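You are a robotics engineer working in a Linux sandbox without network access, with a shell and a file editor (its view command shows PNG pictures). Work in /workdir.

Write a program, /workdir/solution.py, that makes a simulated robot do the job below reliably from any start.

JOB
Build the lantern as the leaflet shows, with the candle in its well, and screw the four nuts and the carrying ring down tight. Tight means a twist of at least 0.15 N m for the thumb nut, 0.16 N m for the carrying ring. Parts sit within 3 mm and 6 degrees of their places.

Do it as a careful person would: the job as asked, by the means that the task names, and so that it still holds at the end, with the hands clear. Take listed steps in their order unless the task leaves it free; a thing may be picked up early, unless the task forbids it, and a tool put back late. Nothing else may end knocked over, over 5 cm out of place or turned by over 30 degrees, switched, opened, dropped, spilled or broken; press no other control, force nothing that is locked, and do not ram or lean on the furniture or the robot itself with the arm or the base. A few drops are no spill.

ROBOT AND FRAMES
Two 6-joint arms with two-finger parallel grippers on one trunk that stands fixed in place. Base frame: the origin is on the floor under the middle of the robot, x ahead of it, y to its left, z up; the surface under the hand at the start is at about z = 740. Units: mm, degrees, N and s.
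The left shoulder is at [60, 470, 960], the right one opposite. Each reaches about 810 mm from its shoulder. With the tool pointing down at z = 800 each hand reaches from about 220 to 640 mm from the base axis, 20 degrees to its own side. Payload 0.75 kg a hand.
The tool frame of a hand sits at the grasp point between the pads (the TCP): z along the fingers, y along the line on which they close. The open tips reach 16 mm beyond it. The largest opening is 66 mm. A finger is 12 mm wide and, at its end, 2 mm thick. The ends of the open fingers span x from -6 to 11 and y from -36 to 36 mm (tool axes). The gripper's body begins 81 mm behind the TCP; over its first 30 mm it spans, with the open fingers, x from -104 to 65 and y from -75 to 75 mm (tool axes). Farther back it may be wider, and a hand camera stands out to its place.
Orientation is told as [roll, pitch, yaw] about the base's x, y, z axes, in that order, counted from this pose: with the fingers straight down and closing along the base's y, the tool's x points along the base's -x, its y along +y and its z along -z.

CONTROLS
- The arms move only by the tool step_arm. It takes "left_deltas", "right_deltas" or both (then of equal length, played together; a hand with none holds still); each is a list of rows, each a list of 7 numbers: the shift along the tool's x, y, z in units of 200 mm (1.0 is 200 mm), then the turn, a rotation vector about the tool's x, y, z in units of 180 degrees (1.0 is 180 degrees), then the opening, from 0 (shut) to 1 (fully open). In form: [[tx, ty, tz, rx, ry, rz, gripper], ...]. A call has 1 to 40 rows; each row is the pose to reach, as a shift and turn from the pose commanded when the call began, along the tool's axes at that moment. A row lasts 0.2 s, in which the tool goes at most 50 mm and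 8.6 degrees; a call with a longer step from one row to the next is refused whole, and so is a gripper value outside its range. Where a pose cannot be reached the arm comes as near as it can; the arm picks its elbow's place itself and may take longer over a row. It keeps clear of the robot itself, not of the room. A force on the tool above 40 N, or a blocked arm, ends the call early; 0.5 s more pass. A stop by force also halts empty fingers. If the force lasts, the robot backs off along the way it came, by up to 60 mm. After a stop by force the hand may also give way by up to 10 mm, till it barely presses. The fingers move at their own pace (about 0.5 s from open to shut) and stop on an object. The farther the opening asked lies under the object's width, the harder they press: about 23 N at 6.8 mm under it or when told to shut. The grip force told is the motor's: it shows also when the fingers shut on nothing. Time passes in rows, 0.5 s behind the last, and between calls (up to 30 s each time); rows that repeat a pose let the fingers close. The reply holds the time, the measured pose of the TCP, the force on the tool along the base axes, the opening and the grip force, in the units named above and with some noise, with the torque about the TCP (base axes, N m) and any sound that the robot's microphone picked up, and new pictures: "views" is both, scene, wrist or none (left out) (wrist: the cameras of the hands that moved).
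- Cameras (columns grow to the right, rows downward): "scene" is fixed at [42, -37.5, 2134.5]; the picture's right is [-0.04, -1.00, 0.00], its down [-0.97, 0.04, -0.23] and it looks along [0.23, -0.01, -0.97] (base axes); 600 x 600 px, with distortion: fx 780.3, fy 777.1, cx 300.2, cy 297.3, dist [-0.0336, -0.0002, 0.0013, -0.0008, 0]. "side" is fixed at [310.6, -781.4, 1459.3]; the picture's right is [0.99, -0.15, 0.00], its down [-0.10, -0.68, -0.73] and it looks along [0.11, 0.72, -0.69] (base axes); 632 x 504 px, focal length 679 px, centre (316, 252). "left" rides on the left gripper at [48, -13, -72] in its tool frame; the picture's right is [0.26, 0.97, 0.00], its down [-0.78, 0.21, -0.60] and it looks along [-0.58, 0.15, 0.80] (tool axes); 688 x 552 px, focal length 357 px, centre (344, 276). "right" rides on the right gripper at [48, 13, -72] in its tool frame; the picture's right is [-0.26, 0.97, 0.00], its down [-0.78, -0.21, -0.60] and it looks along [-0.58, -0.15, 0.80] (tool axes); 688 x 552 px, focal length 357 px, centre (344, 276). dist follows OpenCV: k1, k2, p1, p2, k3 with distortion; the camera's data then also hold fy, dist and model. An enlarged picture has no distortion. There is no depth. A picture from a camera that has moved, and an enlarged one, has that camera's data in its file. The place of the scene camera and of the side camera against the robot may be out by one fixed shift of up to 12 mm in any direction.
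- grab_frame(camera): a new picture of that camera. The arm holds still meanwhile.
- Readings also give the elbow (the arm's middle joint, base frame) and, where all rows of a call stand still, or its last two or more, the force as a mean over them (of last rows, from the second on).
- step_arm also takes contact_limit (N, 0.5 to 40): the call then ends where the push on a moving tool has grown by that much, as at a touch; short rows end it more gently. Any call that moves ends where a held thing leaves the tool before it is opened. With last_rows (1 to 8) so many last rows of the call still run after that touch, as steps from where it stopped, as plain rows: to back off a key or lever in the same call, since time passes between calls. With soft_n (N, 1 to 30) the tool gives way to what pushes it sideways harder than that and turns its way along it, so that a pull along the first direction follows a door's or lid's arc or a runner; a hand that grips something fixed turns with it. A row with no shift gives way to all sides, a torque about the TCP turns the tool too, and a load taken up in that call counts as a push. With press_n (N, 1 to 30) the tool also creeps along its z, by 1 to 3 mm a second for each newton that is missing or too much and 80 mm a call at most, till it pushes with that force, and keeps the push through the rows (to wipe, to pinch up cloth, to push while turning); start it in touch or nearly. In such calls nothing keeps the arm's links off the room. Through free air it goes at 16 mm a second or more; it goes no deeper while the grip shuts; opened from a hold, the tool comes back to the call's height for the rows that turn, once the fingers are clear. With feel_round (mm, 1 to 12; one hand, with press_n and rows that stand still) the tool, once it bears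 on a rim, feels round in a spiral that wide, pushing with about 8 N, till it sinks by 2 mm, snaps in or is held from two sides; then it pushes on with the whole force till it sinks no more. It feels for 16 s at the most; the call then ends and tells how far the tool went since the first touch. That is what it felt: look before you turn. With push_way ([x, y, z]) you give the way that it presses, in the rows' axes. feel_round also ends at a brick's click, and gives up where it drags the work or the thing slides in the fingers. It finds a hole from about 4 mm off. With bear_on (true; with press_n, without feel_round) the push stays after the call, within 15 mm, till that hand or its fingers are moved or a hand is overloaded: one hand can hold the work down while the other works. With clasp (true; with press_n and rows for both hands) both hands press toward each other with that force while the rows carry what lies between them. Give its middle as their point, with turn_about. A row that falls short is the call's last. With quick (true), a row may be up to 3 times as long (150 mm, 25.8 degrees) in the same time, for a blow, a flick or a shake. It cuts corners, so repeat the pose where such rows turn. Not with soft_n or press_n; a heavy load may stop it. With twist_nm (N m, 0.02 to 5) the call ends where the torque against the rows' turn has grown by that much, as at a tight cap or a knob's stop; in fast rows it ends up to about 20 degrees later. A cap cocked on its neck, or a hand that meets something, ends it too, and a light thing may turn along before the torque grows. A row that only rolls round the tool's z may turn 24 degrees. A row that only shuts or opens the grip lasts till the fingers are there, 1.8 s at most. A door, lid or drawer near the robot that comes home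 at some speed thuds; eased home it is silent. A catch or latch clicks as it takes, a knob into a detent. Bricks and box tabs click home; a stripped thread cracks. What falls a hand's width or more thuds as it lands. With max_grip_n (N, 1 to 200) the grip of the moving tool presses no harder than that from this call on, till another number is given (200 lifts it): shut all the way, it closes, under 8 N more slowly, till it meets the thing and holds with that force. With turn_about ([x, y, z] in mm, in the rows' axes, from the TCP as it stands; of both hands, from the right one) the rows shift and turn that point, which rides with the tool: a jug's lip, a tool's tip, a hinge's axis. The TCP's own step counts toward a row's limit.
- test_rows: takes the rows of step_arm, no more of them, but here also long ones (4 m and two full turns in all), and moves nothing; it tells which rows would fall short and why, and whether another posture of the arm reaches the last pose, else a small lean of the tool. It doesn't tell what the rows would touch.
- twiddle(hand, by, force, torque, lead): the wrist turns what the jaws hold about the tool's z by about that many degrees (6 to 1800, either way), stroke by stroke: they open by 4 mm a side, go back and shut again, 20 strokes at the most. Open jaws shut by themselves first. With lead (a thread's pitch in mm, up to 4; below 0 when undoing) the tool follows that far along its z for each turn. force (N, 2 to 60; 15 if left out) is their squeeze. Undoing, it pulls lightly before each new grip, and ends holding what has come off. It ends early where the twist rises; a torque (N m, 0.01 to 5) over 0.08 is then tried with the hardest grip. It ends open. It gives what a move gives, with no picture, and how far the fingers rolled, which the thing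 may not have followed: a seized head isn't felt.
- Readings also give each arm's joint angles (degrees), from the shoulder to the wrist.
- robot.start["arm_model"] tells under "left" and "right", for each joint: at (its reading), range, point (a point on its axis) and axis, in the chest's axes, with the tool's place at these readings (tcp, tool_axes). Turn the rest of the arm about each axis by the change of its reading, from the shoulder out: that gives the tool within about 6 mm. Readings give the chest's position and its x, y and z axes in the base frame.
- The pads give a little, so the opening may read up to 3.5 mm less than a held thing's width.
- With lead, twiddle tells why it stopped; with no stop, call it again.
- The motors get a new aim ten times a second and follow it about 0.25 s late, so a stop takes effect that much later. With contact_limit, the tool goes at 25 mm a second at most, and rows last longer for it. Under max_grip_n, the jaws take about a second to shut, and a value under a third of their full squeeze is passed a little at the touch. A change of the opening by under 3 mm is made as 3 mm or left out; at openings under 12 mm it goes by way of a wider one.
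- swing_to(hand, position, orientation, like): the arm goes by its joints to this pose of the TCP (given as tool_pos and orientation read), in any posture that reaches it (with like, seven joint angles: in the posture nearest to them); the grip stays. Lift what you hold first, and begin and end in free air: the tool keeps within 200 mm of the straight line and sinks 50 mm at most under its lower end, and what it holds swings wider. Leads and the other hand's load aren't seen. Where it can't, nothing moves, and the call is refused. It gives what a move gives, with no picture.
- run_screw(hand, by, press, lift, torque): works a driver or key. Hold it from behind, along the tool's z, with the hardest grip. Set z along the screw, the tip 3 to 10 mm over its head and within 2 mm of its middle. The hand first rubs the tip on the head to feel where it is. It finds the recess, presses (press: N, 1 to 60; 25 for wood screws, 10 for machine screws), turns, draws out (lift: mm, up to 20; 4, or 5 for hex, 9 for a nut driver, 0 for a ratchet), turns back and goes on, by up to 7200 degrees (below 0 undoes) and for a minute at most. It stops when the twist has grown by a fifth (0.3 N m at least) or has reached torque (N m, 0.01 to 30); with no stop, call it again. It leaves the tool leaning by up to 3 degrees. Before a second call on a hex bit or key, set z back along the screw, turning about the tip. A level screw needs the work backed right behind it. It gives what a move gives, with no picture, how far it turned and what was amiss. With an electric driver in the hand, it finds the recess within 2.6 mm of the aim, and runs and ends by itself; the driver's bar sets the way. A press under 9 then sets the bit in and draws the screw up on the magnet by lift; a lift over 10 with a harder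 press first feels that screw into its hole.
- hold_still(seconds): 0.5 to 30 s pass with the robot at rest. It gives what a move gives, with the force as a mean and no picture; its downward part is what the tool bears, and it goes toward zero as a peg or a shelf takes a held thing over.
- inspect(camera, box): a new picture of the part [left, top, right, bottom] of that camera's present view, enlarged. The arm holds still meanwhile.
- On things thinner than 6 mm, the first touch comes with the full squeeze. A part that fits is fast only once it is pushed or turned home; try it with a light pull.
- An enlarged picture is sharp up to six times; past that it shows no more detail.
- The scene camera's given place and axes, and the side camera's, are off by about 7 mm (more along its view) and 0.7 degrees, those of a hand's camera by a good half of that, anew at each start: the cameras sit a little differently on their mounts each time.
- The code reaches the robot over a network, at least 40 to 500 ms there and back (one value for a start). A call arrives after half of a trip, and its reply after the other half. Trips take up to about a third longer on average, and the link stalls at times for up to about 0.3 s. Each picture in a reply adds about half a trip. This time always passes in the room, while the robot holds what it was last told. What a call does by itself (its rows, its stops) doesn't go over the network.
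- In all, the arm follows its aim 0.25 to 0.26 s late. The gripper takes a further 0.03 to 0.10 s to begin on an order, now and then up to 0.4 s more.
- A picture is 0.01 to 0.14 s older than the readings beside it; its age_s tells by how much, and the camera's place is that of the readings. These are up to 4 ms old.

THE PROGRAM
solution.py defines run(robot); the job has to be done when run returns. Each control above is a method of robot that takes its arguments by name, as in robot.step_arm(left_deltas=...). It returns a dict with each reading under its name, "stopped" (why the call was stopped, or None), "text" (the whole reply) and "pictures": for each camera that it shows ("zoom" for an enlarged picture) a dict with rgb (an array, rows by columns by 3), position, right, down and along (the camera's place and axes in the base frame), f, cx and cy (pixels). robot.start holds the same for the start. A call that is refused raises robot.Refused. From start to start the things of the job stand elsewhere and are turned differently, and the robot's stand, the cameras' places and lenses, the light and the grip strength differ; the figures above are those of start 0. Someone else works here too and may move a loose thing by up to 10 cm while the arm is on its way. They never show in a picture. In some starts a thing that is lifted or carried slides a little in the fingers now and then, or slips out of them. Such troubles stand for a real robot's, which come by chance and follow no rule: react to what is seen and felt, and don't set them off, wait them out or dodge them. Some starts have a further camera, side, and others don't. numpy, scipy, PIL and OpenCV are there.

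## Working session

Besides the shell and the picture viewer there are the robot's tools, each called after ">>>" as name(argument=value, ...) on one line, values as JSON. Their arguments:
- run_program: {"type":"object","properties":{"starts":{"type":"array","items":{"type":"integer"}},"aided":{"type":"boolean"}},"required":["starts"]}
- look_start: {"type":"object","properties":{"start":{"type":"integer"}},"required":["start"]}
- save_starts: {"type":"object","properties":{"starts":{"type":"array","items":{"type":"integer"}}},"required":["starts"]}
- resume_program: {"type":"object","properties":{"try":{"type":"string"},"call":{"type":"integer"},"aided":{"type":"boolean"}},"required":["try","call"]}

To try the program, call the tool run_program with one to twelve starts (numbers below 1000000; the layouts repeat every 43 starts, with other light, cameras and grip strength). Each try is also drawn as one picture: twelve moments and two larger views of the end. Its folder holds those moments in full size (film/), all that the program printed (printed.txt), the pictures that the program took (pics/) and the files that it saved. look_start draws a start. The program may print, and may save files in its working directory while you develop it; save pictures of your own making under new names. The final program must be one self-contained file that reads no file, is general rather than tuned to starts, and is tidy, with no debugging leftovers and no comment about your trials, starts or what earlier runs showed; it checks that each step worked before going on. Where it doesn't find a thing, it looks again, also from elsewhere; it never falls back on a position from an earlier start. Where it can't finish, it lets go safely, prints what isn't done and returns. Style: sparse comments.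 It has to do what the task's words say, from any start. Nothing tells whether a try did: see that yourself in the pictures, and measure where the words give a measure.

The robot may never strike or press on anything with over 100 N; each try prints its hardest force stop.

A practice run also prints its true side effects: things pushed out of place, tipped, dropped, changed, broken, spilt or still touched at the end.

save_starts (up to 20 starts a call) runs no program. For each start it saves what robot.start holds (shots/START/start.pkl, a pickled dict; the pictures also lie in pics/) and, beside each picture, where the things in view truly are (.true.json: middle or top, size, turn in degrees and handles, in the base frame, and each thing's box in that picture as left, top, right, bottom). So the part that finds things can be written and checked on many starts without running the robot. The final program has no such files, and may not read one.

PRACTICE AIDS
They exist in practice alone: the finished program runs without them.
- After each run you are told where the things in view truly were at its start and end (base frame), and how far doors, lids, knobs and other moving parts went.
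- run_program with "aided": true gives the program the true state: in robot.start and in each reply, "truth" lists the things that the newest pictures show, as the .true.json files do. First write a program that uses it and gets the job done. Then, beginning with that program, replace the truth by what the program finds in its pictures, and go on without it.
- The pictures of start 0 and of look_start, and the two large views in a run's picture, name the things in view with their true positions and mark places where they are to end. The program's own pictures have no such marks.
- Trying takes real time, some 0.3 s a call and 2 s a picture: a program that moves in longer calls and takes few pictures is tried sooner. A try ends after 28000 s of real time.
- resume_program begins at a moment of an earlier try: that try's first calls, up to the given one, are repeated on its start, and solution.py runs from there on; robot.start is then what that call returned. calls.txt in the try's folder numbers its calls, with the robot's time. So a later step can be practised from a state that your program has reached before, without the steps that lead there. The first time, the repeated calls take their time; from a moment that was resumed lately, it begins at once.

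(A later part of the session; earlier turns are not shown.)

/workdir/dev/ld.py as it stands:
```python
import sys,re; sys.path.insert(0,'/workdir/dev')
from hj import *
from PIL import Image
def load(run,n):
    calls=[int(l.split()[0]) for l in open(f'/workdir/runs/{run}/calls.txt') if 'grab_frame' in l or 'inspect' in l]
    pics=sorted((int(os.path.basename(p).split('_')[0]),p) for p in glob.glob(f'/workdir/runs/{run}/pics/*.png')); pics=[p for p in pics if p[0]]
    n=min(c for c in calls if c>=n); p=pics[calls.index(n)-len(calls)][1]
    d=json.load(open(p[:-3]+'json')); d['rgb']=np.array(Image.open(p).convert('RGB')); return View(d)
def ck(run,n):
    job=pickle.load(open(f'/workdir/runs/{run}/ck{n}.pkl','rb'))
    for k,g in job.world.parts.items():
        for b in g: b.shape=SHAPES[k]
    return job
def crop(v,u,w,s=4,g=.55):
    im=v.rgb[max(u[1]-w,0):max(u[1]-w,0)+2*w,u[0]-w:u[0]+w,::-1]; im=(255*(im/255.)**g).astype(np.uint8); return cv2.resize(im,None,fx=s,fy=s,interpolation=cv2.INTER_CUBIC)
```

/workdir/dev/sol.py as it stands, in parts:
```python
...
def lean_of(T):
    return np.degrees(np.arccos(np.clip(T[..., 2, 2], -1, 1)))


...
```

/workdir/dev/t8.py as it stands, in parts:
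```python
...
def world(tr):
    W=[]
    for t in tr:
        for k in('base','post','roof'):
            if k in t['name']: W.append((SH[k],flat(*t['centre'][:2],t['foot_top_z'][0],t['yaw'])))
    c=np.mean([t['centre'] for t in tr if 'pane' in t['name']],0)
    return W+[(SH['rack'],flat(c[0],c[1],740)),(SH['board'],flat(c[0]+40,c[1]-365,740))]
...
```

```bash
cd /workdir; dev/mv 026_start32 3 0.62 771 778 780 786 798 799; dev/lg 026_start32 765 778 -s | cut -c1-190
```

```text
#765  L 2r [0,0,0,0,0,0,31] -> t1421.5 [308.5,42.6,909.1] [1.3,2,72.5] F[1.5,-2.76,-1.35] M[0.01,0.01,0.02] gap 30.8 g0.0
LOOK l v766 base+:0.82/39 rack:0.95/40 nut:0.80/55 | miss [-1.1,1.5,-1.1,-0.4,-1.3,0] true [311,39,893] z887.0 y56 t0
#767  L 5r [2.9,0.9,-49.2,0.4,0.5,-0.1,31] -> t1423.8 [307.3,44.1,953.2] [1.5,2,72] F[0.2,0.2,-2.4] M[-0.05,-0.03,-0.03] gap 30.8 g0.0
CHECKPOINT 767 t1423.8 nut
> install ring
> search 
> ferry ring 
PLAN ring right cost 13.6 tilt 49/55 camz 0.82 w24 spot [-0,-4,3] to [257,-3,943]
#768  L 27r [-520.4,366.1,-178.6,-5,-12.6,51.6,31] -> t1432.3 [125.7,658.8,1111.3] [5.7,-6.6,20] F[-0.1,1.3,2.3] M[-0.05,-0.03,0.02] gap 30.8 g0.0
#769  R 35r [42.8,454,217.1,75.5,0.7,140.3,48] -> t1440.1 [258.7,-257.1,848.7] [-3,-51,-179.1] F[0.4,0.5,1.1] M[-0.02,0.08,0.01] gap 48.3 g0.1
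#770  R 3r [43.8,-3,30.7,0.6,0.9,0.1,48] -> t1441.5 [258.8,-255.4,791] [-2,-50.8,179.4] F[-2.1,-1.3,1.8] M[0,0.09,0.02] gap 48.3 g0.1
LOOK r v771 ring:0.90/86 | at [271.1,-258.3,749.1] y90 
#772  R 3r [18.3,0.9,13.3,-1.3,-0,1.7,48] -> t1443.4 [261.5,-254.5,768.8] [0.2,-50.7,177.7] F[-1.5,-1.1,1.5] M[-0.01,0.08,0.04] gap 48.3 g0.1
#773  R 3r [1.8,-1,2.5,0.3,-0.2,-0,48] -> t1444.7 [261.7,-254,766.6] [0.3,-50.7,177.6] F[-2.3,-1.4,1.8] M[0.03,0.06,0] gap 48.3 g0.0
#774  R 2r [0,0,0,0,0,0,0] -> t1446.0 [261.8,-253.8,765.8] [0.3,-50.7,177.6] F[-2.43,-1.48,1.91] M[0.02,-0.09,-0.01] gap 23.0 g33.0
#775  R 3r [-21.9,1.3,-17.8,-0.2,0.3,-0.2,0] -> t1447.4 [262.5,-253.8,787.3] [1,-50.8,176.9] F[2.2,1.5,-2.6] M[0.05,-0.06,-0.04] gap 23.0 g33.5
#776  R 26r [-144.5,-246.8,-88.2,-1.7,102.5,28,0] -> t1453.4 [247.6,-8.9,962.9] [1.6,54.2,155.1] F[0,0.8,0.4] M[-0.07,-0.04,-0.06] gap 23.0 g33.3
> stand_by right  
#777  L 25r [14.1,-606.1,-17,56.7,-17.6,141.6,31] -> t1459.2 [322.1,89.7,1056.4] [-1.7,-34.6,-129.3] F[-2.5,2.1,-1.3] M[0.02,-0.05,0.03] gap 30.8 g0.0
LOOK l v778 base+:0.48/196!(s18) board:0.96/74 roof+:0.79/151 ring:0.49/43! | miss [0.9,1,0.1,-0,0,-0] true [254,-3,913] z879.0 y-99 t0
LOOK l v779 base+:0.42/196!(s19) board:1.00/74 roof+:0.80/151 ring:0.72/32 | miss [0.9,1,0.1,-0,0,-0] true [254,-3,913] z879.0 y-99 t0
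LOOK r v780 base+:0.56/62 board:0.97/120 rack:1.00/80 roof+:0.56/48 ring:0.32/99! | miss [0.9,0.9,0.1,-0,-0,-0] true [254,-3,913] z879.0 y-99 t0
> enter right ring ring
```

View /workdir/view/a.png

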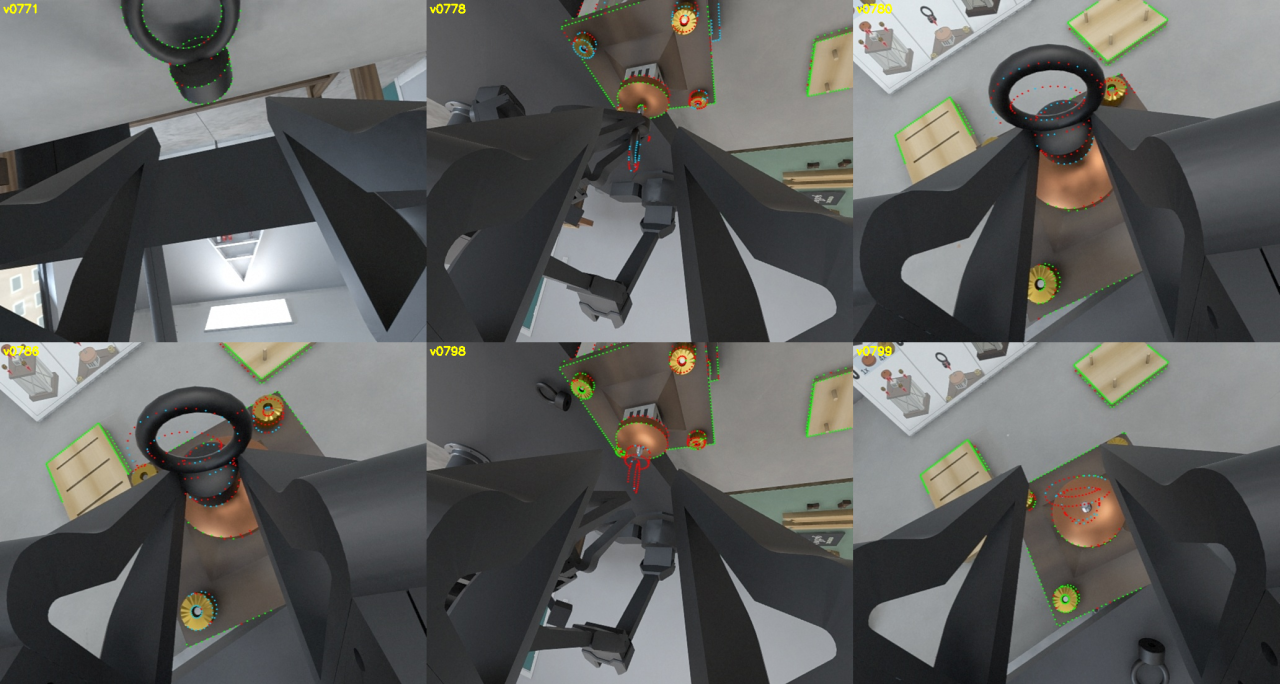

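```bash
cd /workdir/dev; cat > t30.py <<'E'
from ld import *
job=ck('026_start0',709)
for b in job.world.bodies: print(b.kind,np.round(b.p),round(lean_of(b.T)),b.seat is not None)
b=[b for b in job.world.parts['nut'] if b.seat is None][0]
print(b.T)
E
python3 t30.py; grep -n DISCOVER ../runs/026_start0/log.txt | tail -8
```

```text
base [247.  -6. 740.] 0 False
post [188. -44. 759.] 0 True
post [210.  53. 759.] 0 True
post [285. -67. 759.] 0 True
post [307.  31. 759.] 0 True
board [ 492. -214.  740.] 0 False
rack [451. 152. 740.] 0 False
roof [247.  -6. 879.] 0 True
pane [199.   5. 764.] 0 True
pane [296. -16. 764.] 0 True
pane [237. -55. 764.] 0 True
pane [259.  42. 764.] 1 True
nut [ 345. -373.  753.] 178 False
nut [284. -66. 885.] 1 True
nut [210.  55. 886.] 1 True
nut [187. -43. 886.] 1 True
cowl [247.  -5. 923.] 0 True
candle [247.  -5. 759.] 0 True
ring [ 331. -268.  752.] 99 False
leaflet [635.  34. 740.] 0 False
[[   1.      0.     -0.    344.58]
 [   0.     -1.     -0.03 -372.51]
 [  -0.      0.03   -1.    752.77]
 [   0.      0.      0.      1.  ]]
11:  DISCOVER nut True [261.0, -346.0, 747.0] nut:0.89/56
12:  DISCOVER nut True [305.0, -58.0, 746.0] nut:0.74/54
13:  DISCOVER nut True [224.0, 107.0, 746.0] nut:0.81/54
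14:  DISCOVER nut True [259.0, -99.0, 746.0] nut:0.75/53
15:  DISCOVER ring True [261.0, 3.0, 748.0] ring:0.94/128
504:  DISCOVER nut False [266.0, -345.0, 747.0]
509:    DISCOVER nut False [345.0, -375.0, 750.0] nut:0.54/28!
510:    DISCOVER nut True [344.0, -372.0, 746.0] nut:0.78/41
```

```bash
cd /workdir; W=175 dev/lg 026_start21 168 232 | sed -E 's/(board|rack):[0-9.]+\/[0-9]+!? //g' | head -60
```

```text
169 LOOK r v170 base+:0.94/65 post:0.81/109 | at [319.1,-19.2,818.6] y-1 true [320,-20,819] z740.0 y-2 t0
174 LOOK r v175 base+:0.97/58 post:0.88/107 | at [318.2,-19.2,818.6] y-1 true [319,-20,819] z740.0 y-2 t0
178 LOOK r v179 base+:0.97/74 post:0.93/112 | miss [-0.1,0.7,0.8,-0,0.1,-0.4] true [371,28,819] z759.0 y178 t0
178 CHECKPOINT 179 t319.9 post
178 > install post
178 > search 
178 PLAN post right cost 3.2 tilt 22/22 camz 0.37 w22 spot [0,0,62] to [267,-68,759]
180 LOOK r v181 base+:0.92/115 post:0.97/58 | at [579.3,-128.7,809.9] y-0 true [580,-130,810] z750.0 y0 t0
186 LOOK r v187 base+:0.92/294 post:0.72/58 | at [318.5,-19.1,818.6] y-1 true [319,-20,819] z740.0 y-2 t0
186 > enter right post post
189 LOOK r v190 base+:0.95/264 post:0.72/58 | at [318.5,-19.3,818.6] y-1 true [319,-20,819] z740.0 y-2 t0
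189 > lower right post post
191 LOOK r v192 base+:0.90/82 post:0.80/46 | at [318.3,-19.1,818.6] y-1 true [319,-20,819] z740.0 y-2 t0
193 LOOK r v194 base+:0.92/75 post:0.88/42 | at [318.4,-18.4,818.6] y-2 true [320,-19,819] z740.0 y-2 t0
195 LOOK r v196 base+:0.92/74 post:0.83/46 | at [318.1,-18.8,818.6] y-2 true [320,-19,819] z740.0 y-2 t0
199 LOOK r v200 base+:0.87/244 post:0.96/51 | miss [3.1,-0.4,1.2,-0.4,-1.5,-0.2] true [268,-67,819] z759.0 y-2 t0
199 TROUBLE the post does not sit in its place
199 > recover
199 > free_hands
201 > install post
201 > search 
201 PLAN post right cost 1.3 tilt 2/0 camz 0.00 w22 spot [0,0,62] to [267,-65,759]
204 LOOK r v205 base+:0.91/282 post:0.94/85 | miss [0.7,0.3,1,-0.2,-0.6,-0.8] true [268,-67,819] z759.0 y-2 t0
204 CHECKPOINT 205 t374.3 post
204 > install candle
204 > search 
204 PLAN candle left cost 1.2 tilt 0/0 camz 0.00 w44 spot [0,0,42] to [319,-18,759]
207 LOOK l v208 candle:0.96/84 | at [298.7,252.1,778] y0 true [300,251,778] z740.0 y-58 t0
213 LOOK l v214 base+:0.89/122 candle:0.85/81 | at [318.8,-17.8,818.6] y-2 true [320,-19,819] z740.0 y-2 t0
213 > enter left candle candle
218 LOOK l v219 base+:0.94/128 candle:0.85/72 | at [318.5,-17.4,818.6] y-2 true [319,-19,819] z740.0 y-2 t0
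218 > lower left candle candle
220 LOOK l v221 base+:0.89/131 candle:0.85/72 | at [318.5,-17.6,818.6] y-2 true [319,-19,819] z740.0 y-2 t0
224 LOOK l v225 base+:0.91/274 candle:0.99/76 | miss [-1.1,0.4,-0.2,0,0.1,-0] true [318,-18,797] z759.0 y-75 t0
224 CHECKPOINT 225 t411.0 candle
224 > install pane
224 > search 
224 PLAN pane left cost 0.4 tilt 0/0 camz 0.00 w3 spot [0,0,78] to [268,-16,764]
226 LOOK l v227 roof:0.93/256 pane:0.83/236 | at [428.5,201.4,802.7] y90 true [430,200,803] z746.0 y-90 t0
232 > stand_by left  
```

```bash
cd /workdir; W=175 dev/lg 026_start21 812 875 | sed -E 's/(board|rack):[0-9.]+\/[0-9]+!? //g' | head -40; echo; W=175 dev/lg 026_start8 905 975 | sed -E 's/(board|rack):[0-9.]+\/[0-9]+!? //g' | head -40
```

```text
816 LOOK r v817 ring:0.78/99 | at [601.4,-314.8,748.8] y3 
816 CHECKPOINT 817 t1481.5 ring
816 > install ring
816 > search 
816 PLAN ring right cost 10.5 tilt 39/65 camz 0.91 w24 spot [-1,-4,4] to [315,-9,943]
818 LOOK r v819 ring:0.88/82 | at [601.2,-315.5,748.7] y4 
824 > stand_by right  
825 LOOK l v826 base+:0.79/197 roof+:0.82/150 ring:1.00/37 | miss [0.6,0.7,-0,-0.2,-0.1,0] true [318,-12,913] z879.0 y-16 t0
825 LOOK r v827 base+:1.00/22 roof+:0.61/23 ring:0.48/102!(s27) | miss [0.6,0.7,-0,-0.2,-0.1,0] true [318,-12,913] z879.0 y-16 t0
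825 > enter right ring ring
831 LOOK l v832 base+:0.75/188 roof+:0.78/143 ring:0.61/44 | miss [0.6,0.8,-0,-0.2,-0.1,0] true [319,-13,913] z879.0 y-14 t0
831 LOOK r v833 base+:0.79/39(s17) roof+:0.56/25 ring:0.47/102! | miss [0.6,0.8,-0,-0.1,-0.1,0] true [319,-13,913] z879.0 y-14 t0
836 LOOK l v837 base+:0.78/372 ring:0.41/103!(s16) | miss [-0.3,-1.7,5.5,1.2,-0.3,0] 
836 LOOK r v838 base+:0.72/163 ring:0.56/114 | miss [0.1,0,6,-0.5,-0.1,-0] 
836 CHECKPOINT 838 t1519.1 ring
836 > screw ring
840 LOOK r v841 base+:0.76/218 ring:0.45/116! | miss [0.1,-0,5.8,-0.3,-0,0] 
840 LOOK r v842 base+:0.75/218 ring:0.87/92 | miss [0.3,-0,6.6,-0.3,-0.7,-0] 
840 TROUBLE the ring has moved
840 > screw ring
843 LOOK r v844 base+:0.82/241 ring:0.85/93 | miss [0.2,0,6.7,-0.3,-0.8,0] 
849 LOOK r v850 base+:0.74/149(s18) ring:0.90/96 | miss [0.1,-0.1,6.5,0.2,0.7,-0] 
857 LOOK r v858 base+:0.43/160! ring:0.90/96 | miss [-0.1,0.1,5.8,-0.2,-0.6,-0] 
866 LOOK r v867 base+:0.46/191!(s24) ring:0.85/103 | miss [0.2,-0.1,5.3,0.2,0.5,-0] 
874 LOOK r v875 base+:0.87/199(s47) ring:0.82/103 | miss [-0,0.1,5.1,-0.1,-0.4,-0] 

906 LOOK r v907 base+:0.30/182! ring:0.82/99 | miss [-0.2,-0.4,1.6,-0.1,0.3,-0] 
911 LOOK r v912 base+:0.31/186! ring:0.85/99 | miss [0.2,0.4,1.1,0.1,-0.3,0] 
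916 ! stopped in row 11 (right hand): the torque grew by the amount asked; the commanded pose is now the measured one
918 LOOK r v919 base+:0.27/155! ring:0.89/114 | miss [-0.3,0.1,0.5,0.2,-0,0] 
930 TIGHTEN 0.257
932 LOOK r v933 base+:0.28/241! ring:0.52/98 | miss [-0.3,-0.1,0.5,-0,0.1,0] 
945 TIGHTEN 0.257
946 LOOK r v947 base+:0.28/169! ring:0.36/105! | miss [-0.2,-0.3,0.4,-0.1,0.1,-0] 
946 LOOK r v948 base+:0.29/169! ring:0.42/64! | miss [-0.2,-0.3,0.4,-0.1,0.1,0] 
946 DISCOVER ring False [232,412,748]
946 TROUBLE the ring is not where it was
946 > install ring
946 > search 
949 DISCOVER ring False [350,-428,762] ring:0.18/103! ring:0.22/107! ring:0.28/96!
949 DISCOVER ring False [795,-120,748] ring:0.26/119! ring:0.38/91! ring:0.28/111!
960 LOOK r v961 base+:0.23/189! rack:0.86/22
960 DISCOVER ring False [325,-92,748]
963 LOOK r v964 base+:0.17/101! board:1.00/60
963 DISCOVER ring False [685,102,748]
966 LOOK r v967 base+:0.20/626! rack:0.69/154
966 DISCOVER ring False [690,280,748] ring:0.36/81!
966 PLAN ring right cost 0.6 tilt 1/0 camz 0.00 w24 spot [0,0,7] to [321,-75,943]
969 LOOK r v970 base+:0.50/228! ring:0.83/95 | miss [-0.3,0.6,1.2,-0.5,-0.3,-0] 
969 CHECKPOINT 970 t1731.2 ring
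969 > screw ring
971 LOOK r v972 base+:0.52/230!(s15) ring:0.82/96 | miss [0,0.2,1,-0.3,-0,-0] 
```

```bash
cd /workdir; dev/mv 026_start21 3 0.6 819 827 838; cp view/a.png view/b1.png; dev/mv 026_start8 3 0.6 919 933 947; python3 -c "
import cv2,numpy as np
cv2.imwrite('view/a.png',np.vstack([cv2.imread('view/b1.png'),cv2.imread('view/a.png')]))"; dev/lg 026_start8 919 947 -s | cut -c1-170; dev/lg 026_start21 819 825 -s | cut -c1-170
```

```text
#920  R 10r [-4.5,2,-2,0.6,-0.9,-51.6,50] -> t1624.9 [315.2,-73.5,958.8] [0.3,-2.9,129.9] F[0.2,-1,-0.8] M[-0.07,0.03,0.01] gap 50.5 g0.0
#921  R 2r [5.8,3,2.7,-0.8,0.7,1.8,50] -> t1625.9 [316.5,-75.7,958.8] [0.5,-2.4,128.6] F[1.2,1.9,-0.1] M[0.04,-0.03,-0.01] gap 50.5 g0.0
#922  R 2r [0,0,0,0,0,0,0] -> t1627.1 [316.4,-76.2,958.2] [0.6,-2.3,128.6] F[0.8,1.95,2.78] M[0.05,-0.04,-0.02] gap 23.0 g22.7
#923  R 4r [0,0,0,-0,0,4,0] -> t1628.5 [316.5,-76.3,958.1] [0.7,-2.4,125.8] F[2.7,2.9,4.5] M[-0.11,-0.03,0.16] gap 23.0 g23.0
#924  R 4r [0,0,0,0,0,4,0] -> t1629.9 [316.8,-76.6,958] [0.8,-2.3,121.3] F[1.3,1.2,2.6] M[0.06,-0.03,0.12] gap 22.8 g23.2
#925  R 4r [0,0,0,0,-0,4,0] -> t1631.3 [316.7,-76.8,958.1] [1.1,-2.2,116.9] F[0.3,1.7,-1.1] M[0.06,0,0.07] gap 22.6 g22.9
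#926  R 4r [0,0,0,-0,0,4,0] -> t1632.7 [316.7,-77.5,958.3] [1.3,-2.1,112.4] F[-0.6,-1.3,-0.8] M[0.1,-0.08,-0.01] gap 21.8 g23.2
#927  R 4r [0,0,0,0,0,4,0] -> t1634.1 [316.6,-77.6,958.3] [1.4,-1.9,109] F[0.7,0.6,-0.1] M[0.08,-0.02,0.06] gap 21.4 g22.9
#928  R 4r [0,0,0,0,-0,4,0] -> t1635.5 [316.6,-77.5,958.3] [1.5,-1.9,106.1] F[1.3,2.9,0.4] M[-0.11,-0.06,0.21] gap 21.4 g23.1
#929  R 4r [0,0,0,0,-0,4,0] -> t1636.9 [316.8,-77.7,958.3] [1.6,-1.7,102.9] F[1.1,0.6,2.4] M[-0.02,-0.1,0.27] gap 21.4 g23.1
#930  R 4r [0,0,0,0,0,4,0] -> t1638.3 [317.3,-77.9,957.9] [1.8,-1.6,98.6] F[0.2,0.2,2.8] M[-0.01,-0.03,0.29] gap 21.8 g23.0
TIGHTEN 0.257
#931  R 2r [0,0,0,0,0,0,50] -> t1639.5 [316.6,-77.9,957.9] [2,-1.7,96.7] F[0.75,0.69,0.72] M[-0.02,-0.06,0.01] gap 49.8 g0.0
#932  R 3r [0,0,0,-0,0,-29.8,50] -> t1640.7 [316.5,-78.4,957.9] [1,-2.3,126.1] F[-1.1,-0.3,-0.1] M[0.04,0.04,0.01] gap 49.8 g0.0
LOOK r v933 base+:0.28/241! rack:1.00/27 ring:0.52/98 | miss [-0.3,-0.1,0.5,-0,0.1,0] 
#934  R 6r [-4.8,-4,8.1,-0.5,-0.3,28.2,50] -> t1643.0 [316.2,-73.7,951] [2.4,-1.6,98.2] F[-2.8,-3.1,0.4] M[-0.06,0.04,0.01] gap 49.8 g0.1
#935  R 2r [3.4,-1.8,-16.4,1.3,-0.9,0.4,50] -> t1644.0 [319.1,-75.2,954.5] [2.3,-1.4,97.8] F[0.2,1.1,-1.4] M[0.07,-0.02,0.02] gap 49.8 g0.0
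#936  R 2r [-2.1,4.6,-0.3,0.1,-0.6,-0.3,50] -> t1645.1 [317,-74.2,959.9] [1.6,-2.2,97.8] F[3.2,3.4,1.2] M[-0.06,-0.01,-0.04] gap 49.8 g0.0
#937  R 2r [0,0,0,0,0,0,0] -> t1646.3 [316.4,-74.4,959.8] [1.4,-2.7,98] F[2.55,3.01,0.84] M[-0.08,0.13,0.07] gap 22.3 g22.5
#938  R 4r [0,0,0,0,-0,4,0] -> t1647.7 [316.3,-74.9,959.8] [1.6,-2.5,95.5] F[1,0.6,0.3] M[0.1,-0.08,0.24] gap 22.4 g22.8
#939  R 4r [0,0,0,-0,0,4,0] -> t1649.1 [315.8,-75.8,960] [1.9,-2.2,91] F[0.2,-0.4,-1.6] M[0.08,-0.08,0.14] gap 22.6 g23.6
#940  R 4r [0,0,0,0,-0,4,0] -> t1650.5 [316,-75.6,960.1] [2.1,-2.1,87.3] F[2.2,1.2,0.4] M[0.01,0,0.26] gap 23.0 g22.4
#941  R 4r [0,0,0,-0,0,4,0] -> t1651.9 [316.2,-75.5,960.3] [2.2,-2,83.2] F[1.4,0.4,0.4] M[0.04,0.01,0.2] gap 23.0 g23.0
#942  R 4r [0,0,0,0,-0,4,0] -> t1653.3 [316.3,-75.2,960.3] [2.2,-1.9,78.9] F[2.5,1.8,-0.5] M[-0.02,-0.01,0.14] gap 23.0 g22.6
#943  R 4r [0,0,0,0,-0,4,0] -> t1654.7 [316.5,-75.5,960.4] [2.4,-1.8,74.8] F[2.1,1.7,-0.3] M[-0.1,0.07,0.14] gap 23.0 g22.8
#944  R 4r [0,0,0,0,0,4,0] -> t1656.1 [315.9,-75.7,960.4] [2.5,-1.5,71.4] F[2,0.4,-0.5] M[-0.05,0.04,0.23] gap 23.0 g22.9
#945  R 4r [0,0,0,-0,-0,4,0] -> t1657.5 [316.2,-75.5,960.4] [2.5,-1.5,68.4] F[1.9,1.7,0.6] M[-0.11,0.04,0.4] gap 23.0 g23.0
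TIGHTEN 0.257
#946  R 2r [0,0,0,0,0,0,50] -> t1658.7 [316.3,-75.3,960.5] [2.6,-1.5,65.9] F[2.06,2.4,0.19] M[-0.11,0,-0.02] gap 50.0 g0.1
LOOK r v947 base+:0.28/169! board:0.93/92 rack:0.96/185 ring:0.36/105! | miss [-0.2,-0.3,0.4,-0.1,0.1,-0] 
LOOK r v948 base+:0.29/169! board:0.92/92 rack:0.96/185 ring:0.42/64! | miss [-0.2,-0.3,0.4,-0.1,0.1,0] 
DISCOVER ring False [232,412,748]
TROUBLE the ring is not where it was
> install ring
> search 
#820  R 3r [16.5,-1.7,22.5,1.1,0.5,-0.2,48] -> t1489.9 [608.1,-305.1,772.9] [4.8,-39.8,79.6] F[-0.2,0.3,1.3] M[0.02,0.03,0.07] gap 48.3 g0.1
#821  R 4r [7.5,0.1,3.5,0,0.2,0.6,48] -> t1491.4 [606.9,-306,764.7] [5,-39.7,79.3] F[0.8,-0.5,0.4] M[-0.05,0.02,0.05] gap 48.3 g0.0
#822  R 2r [0,0,0,0,0,0,0] -> t1492.6 [607,-306.3,764.1] [5.1,-39.7,79.1] F[0.71,-0.18,2.32] M[-0.07,0.07,0.07] gap 22.4 g32.9
#823  R 3r [-21.9,-0.1,-25.8,0.5,-0.1,-0.5,0] -> t1493.9 [605.8,-307.4,780.6] [5.7,-39.3,78.7] F[4.5,0.8,-2.7] M[0.04,-0.08,-0.06] gap 22.4 g33.6
#824  R 28r [-288.9,346.2,50.6,21.9,91,-75.3,0] -> t1500.2 [310.7,-9.3,960.1] [-4.8,65.2,146.7] F[0.3,1,0.8] M[-0.06,-0.05,-0.04] gap 22.4 g32.7
> stand_by right  
#825  L 26r [-46.4,-642,14.5,66.4,-21.3,138.9,31] -> t1506.2 [393.9,83.7,1033.2] [0.3,-42,-131] F[0.4,-0.4,1.2] M[0.03,0.05,-0.05] gap 30.8 g0.0
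LOOK l v826 base+:0.79/197 board:0.85/48 roof+:0.82/150 ring:1.00/37 | miss [0.6,0.7,-0,-0.2,-0.1,0] true [318,-12,913] z879.0 y-16 t0
LOOK r v827 base+:1.00/22 board:0.91/100 rack:1.00/16 roof+:0.61/23 ring:0.48/102!(s27) | miss [0.6,0.7,-0,-0.2,-0.1,0] true [318,-12,913] z879.0 y-16 t0
> enter right ring ring
```

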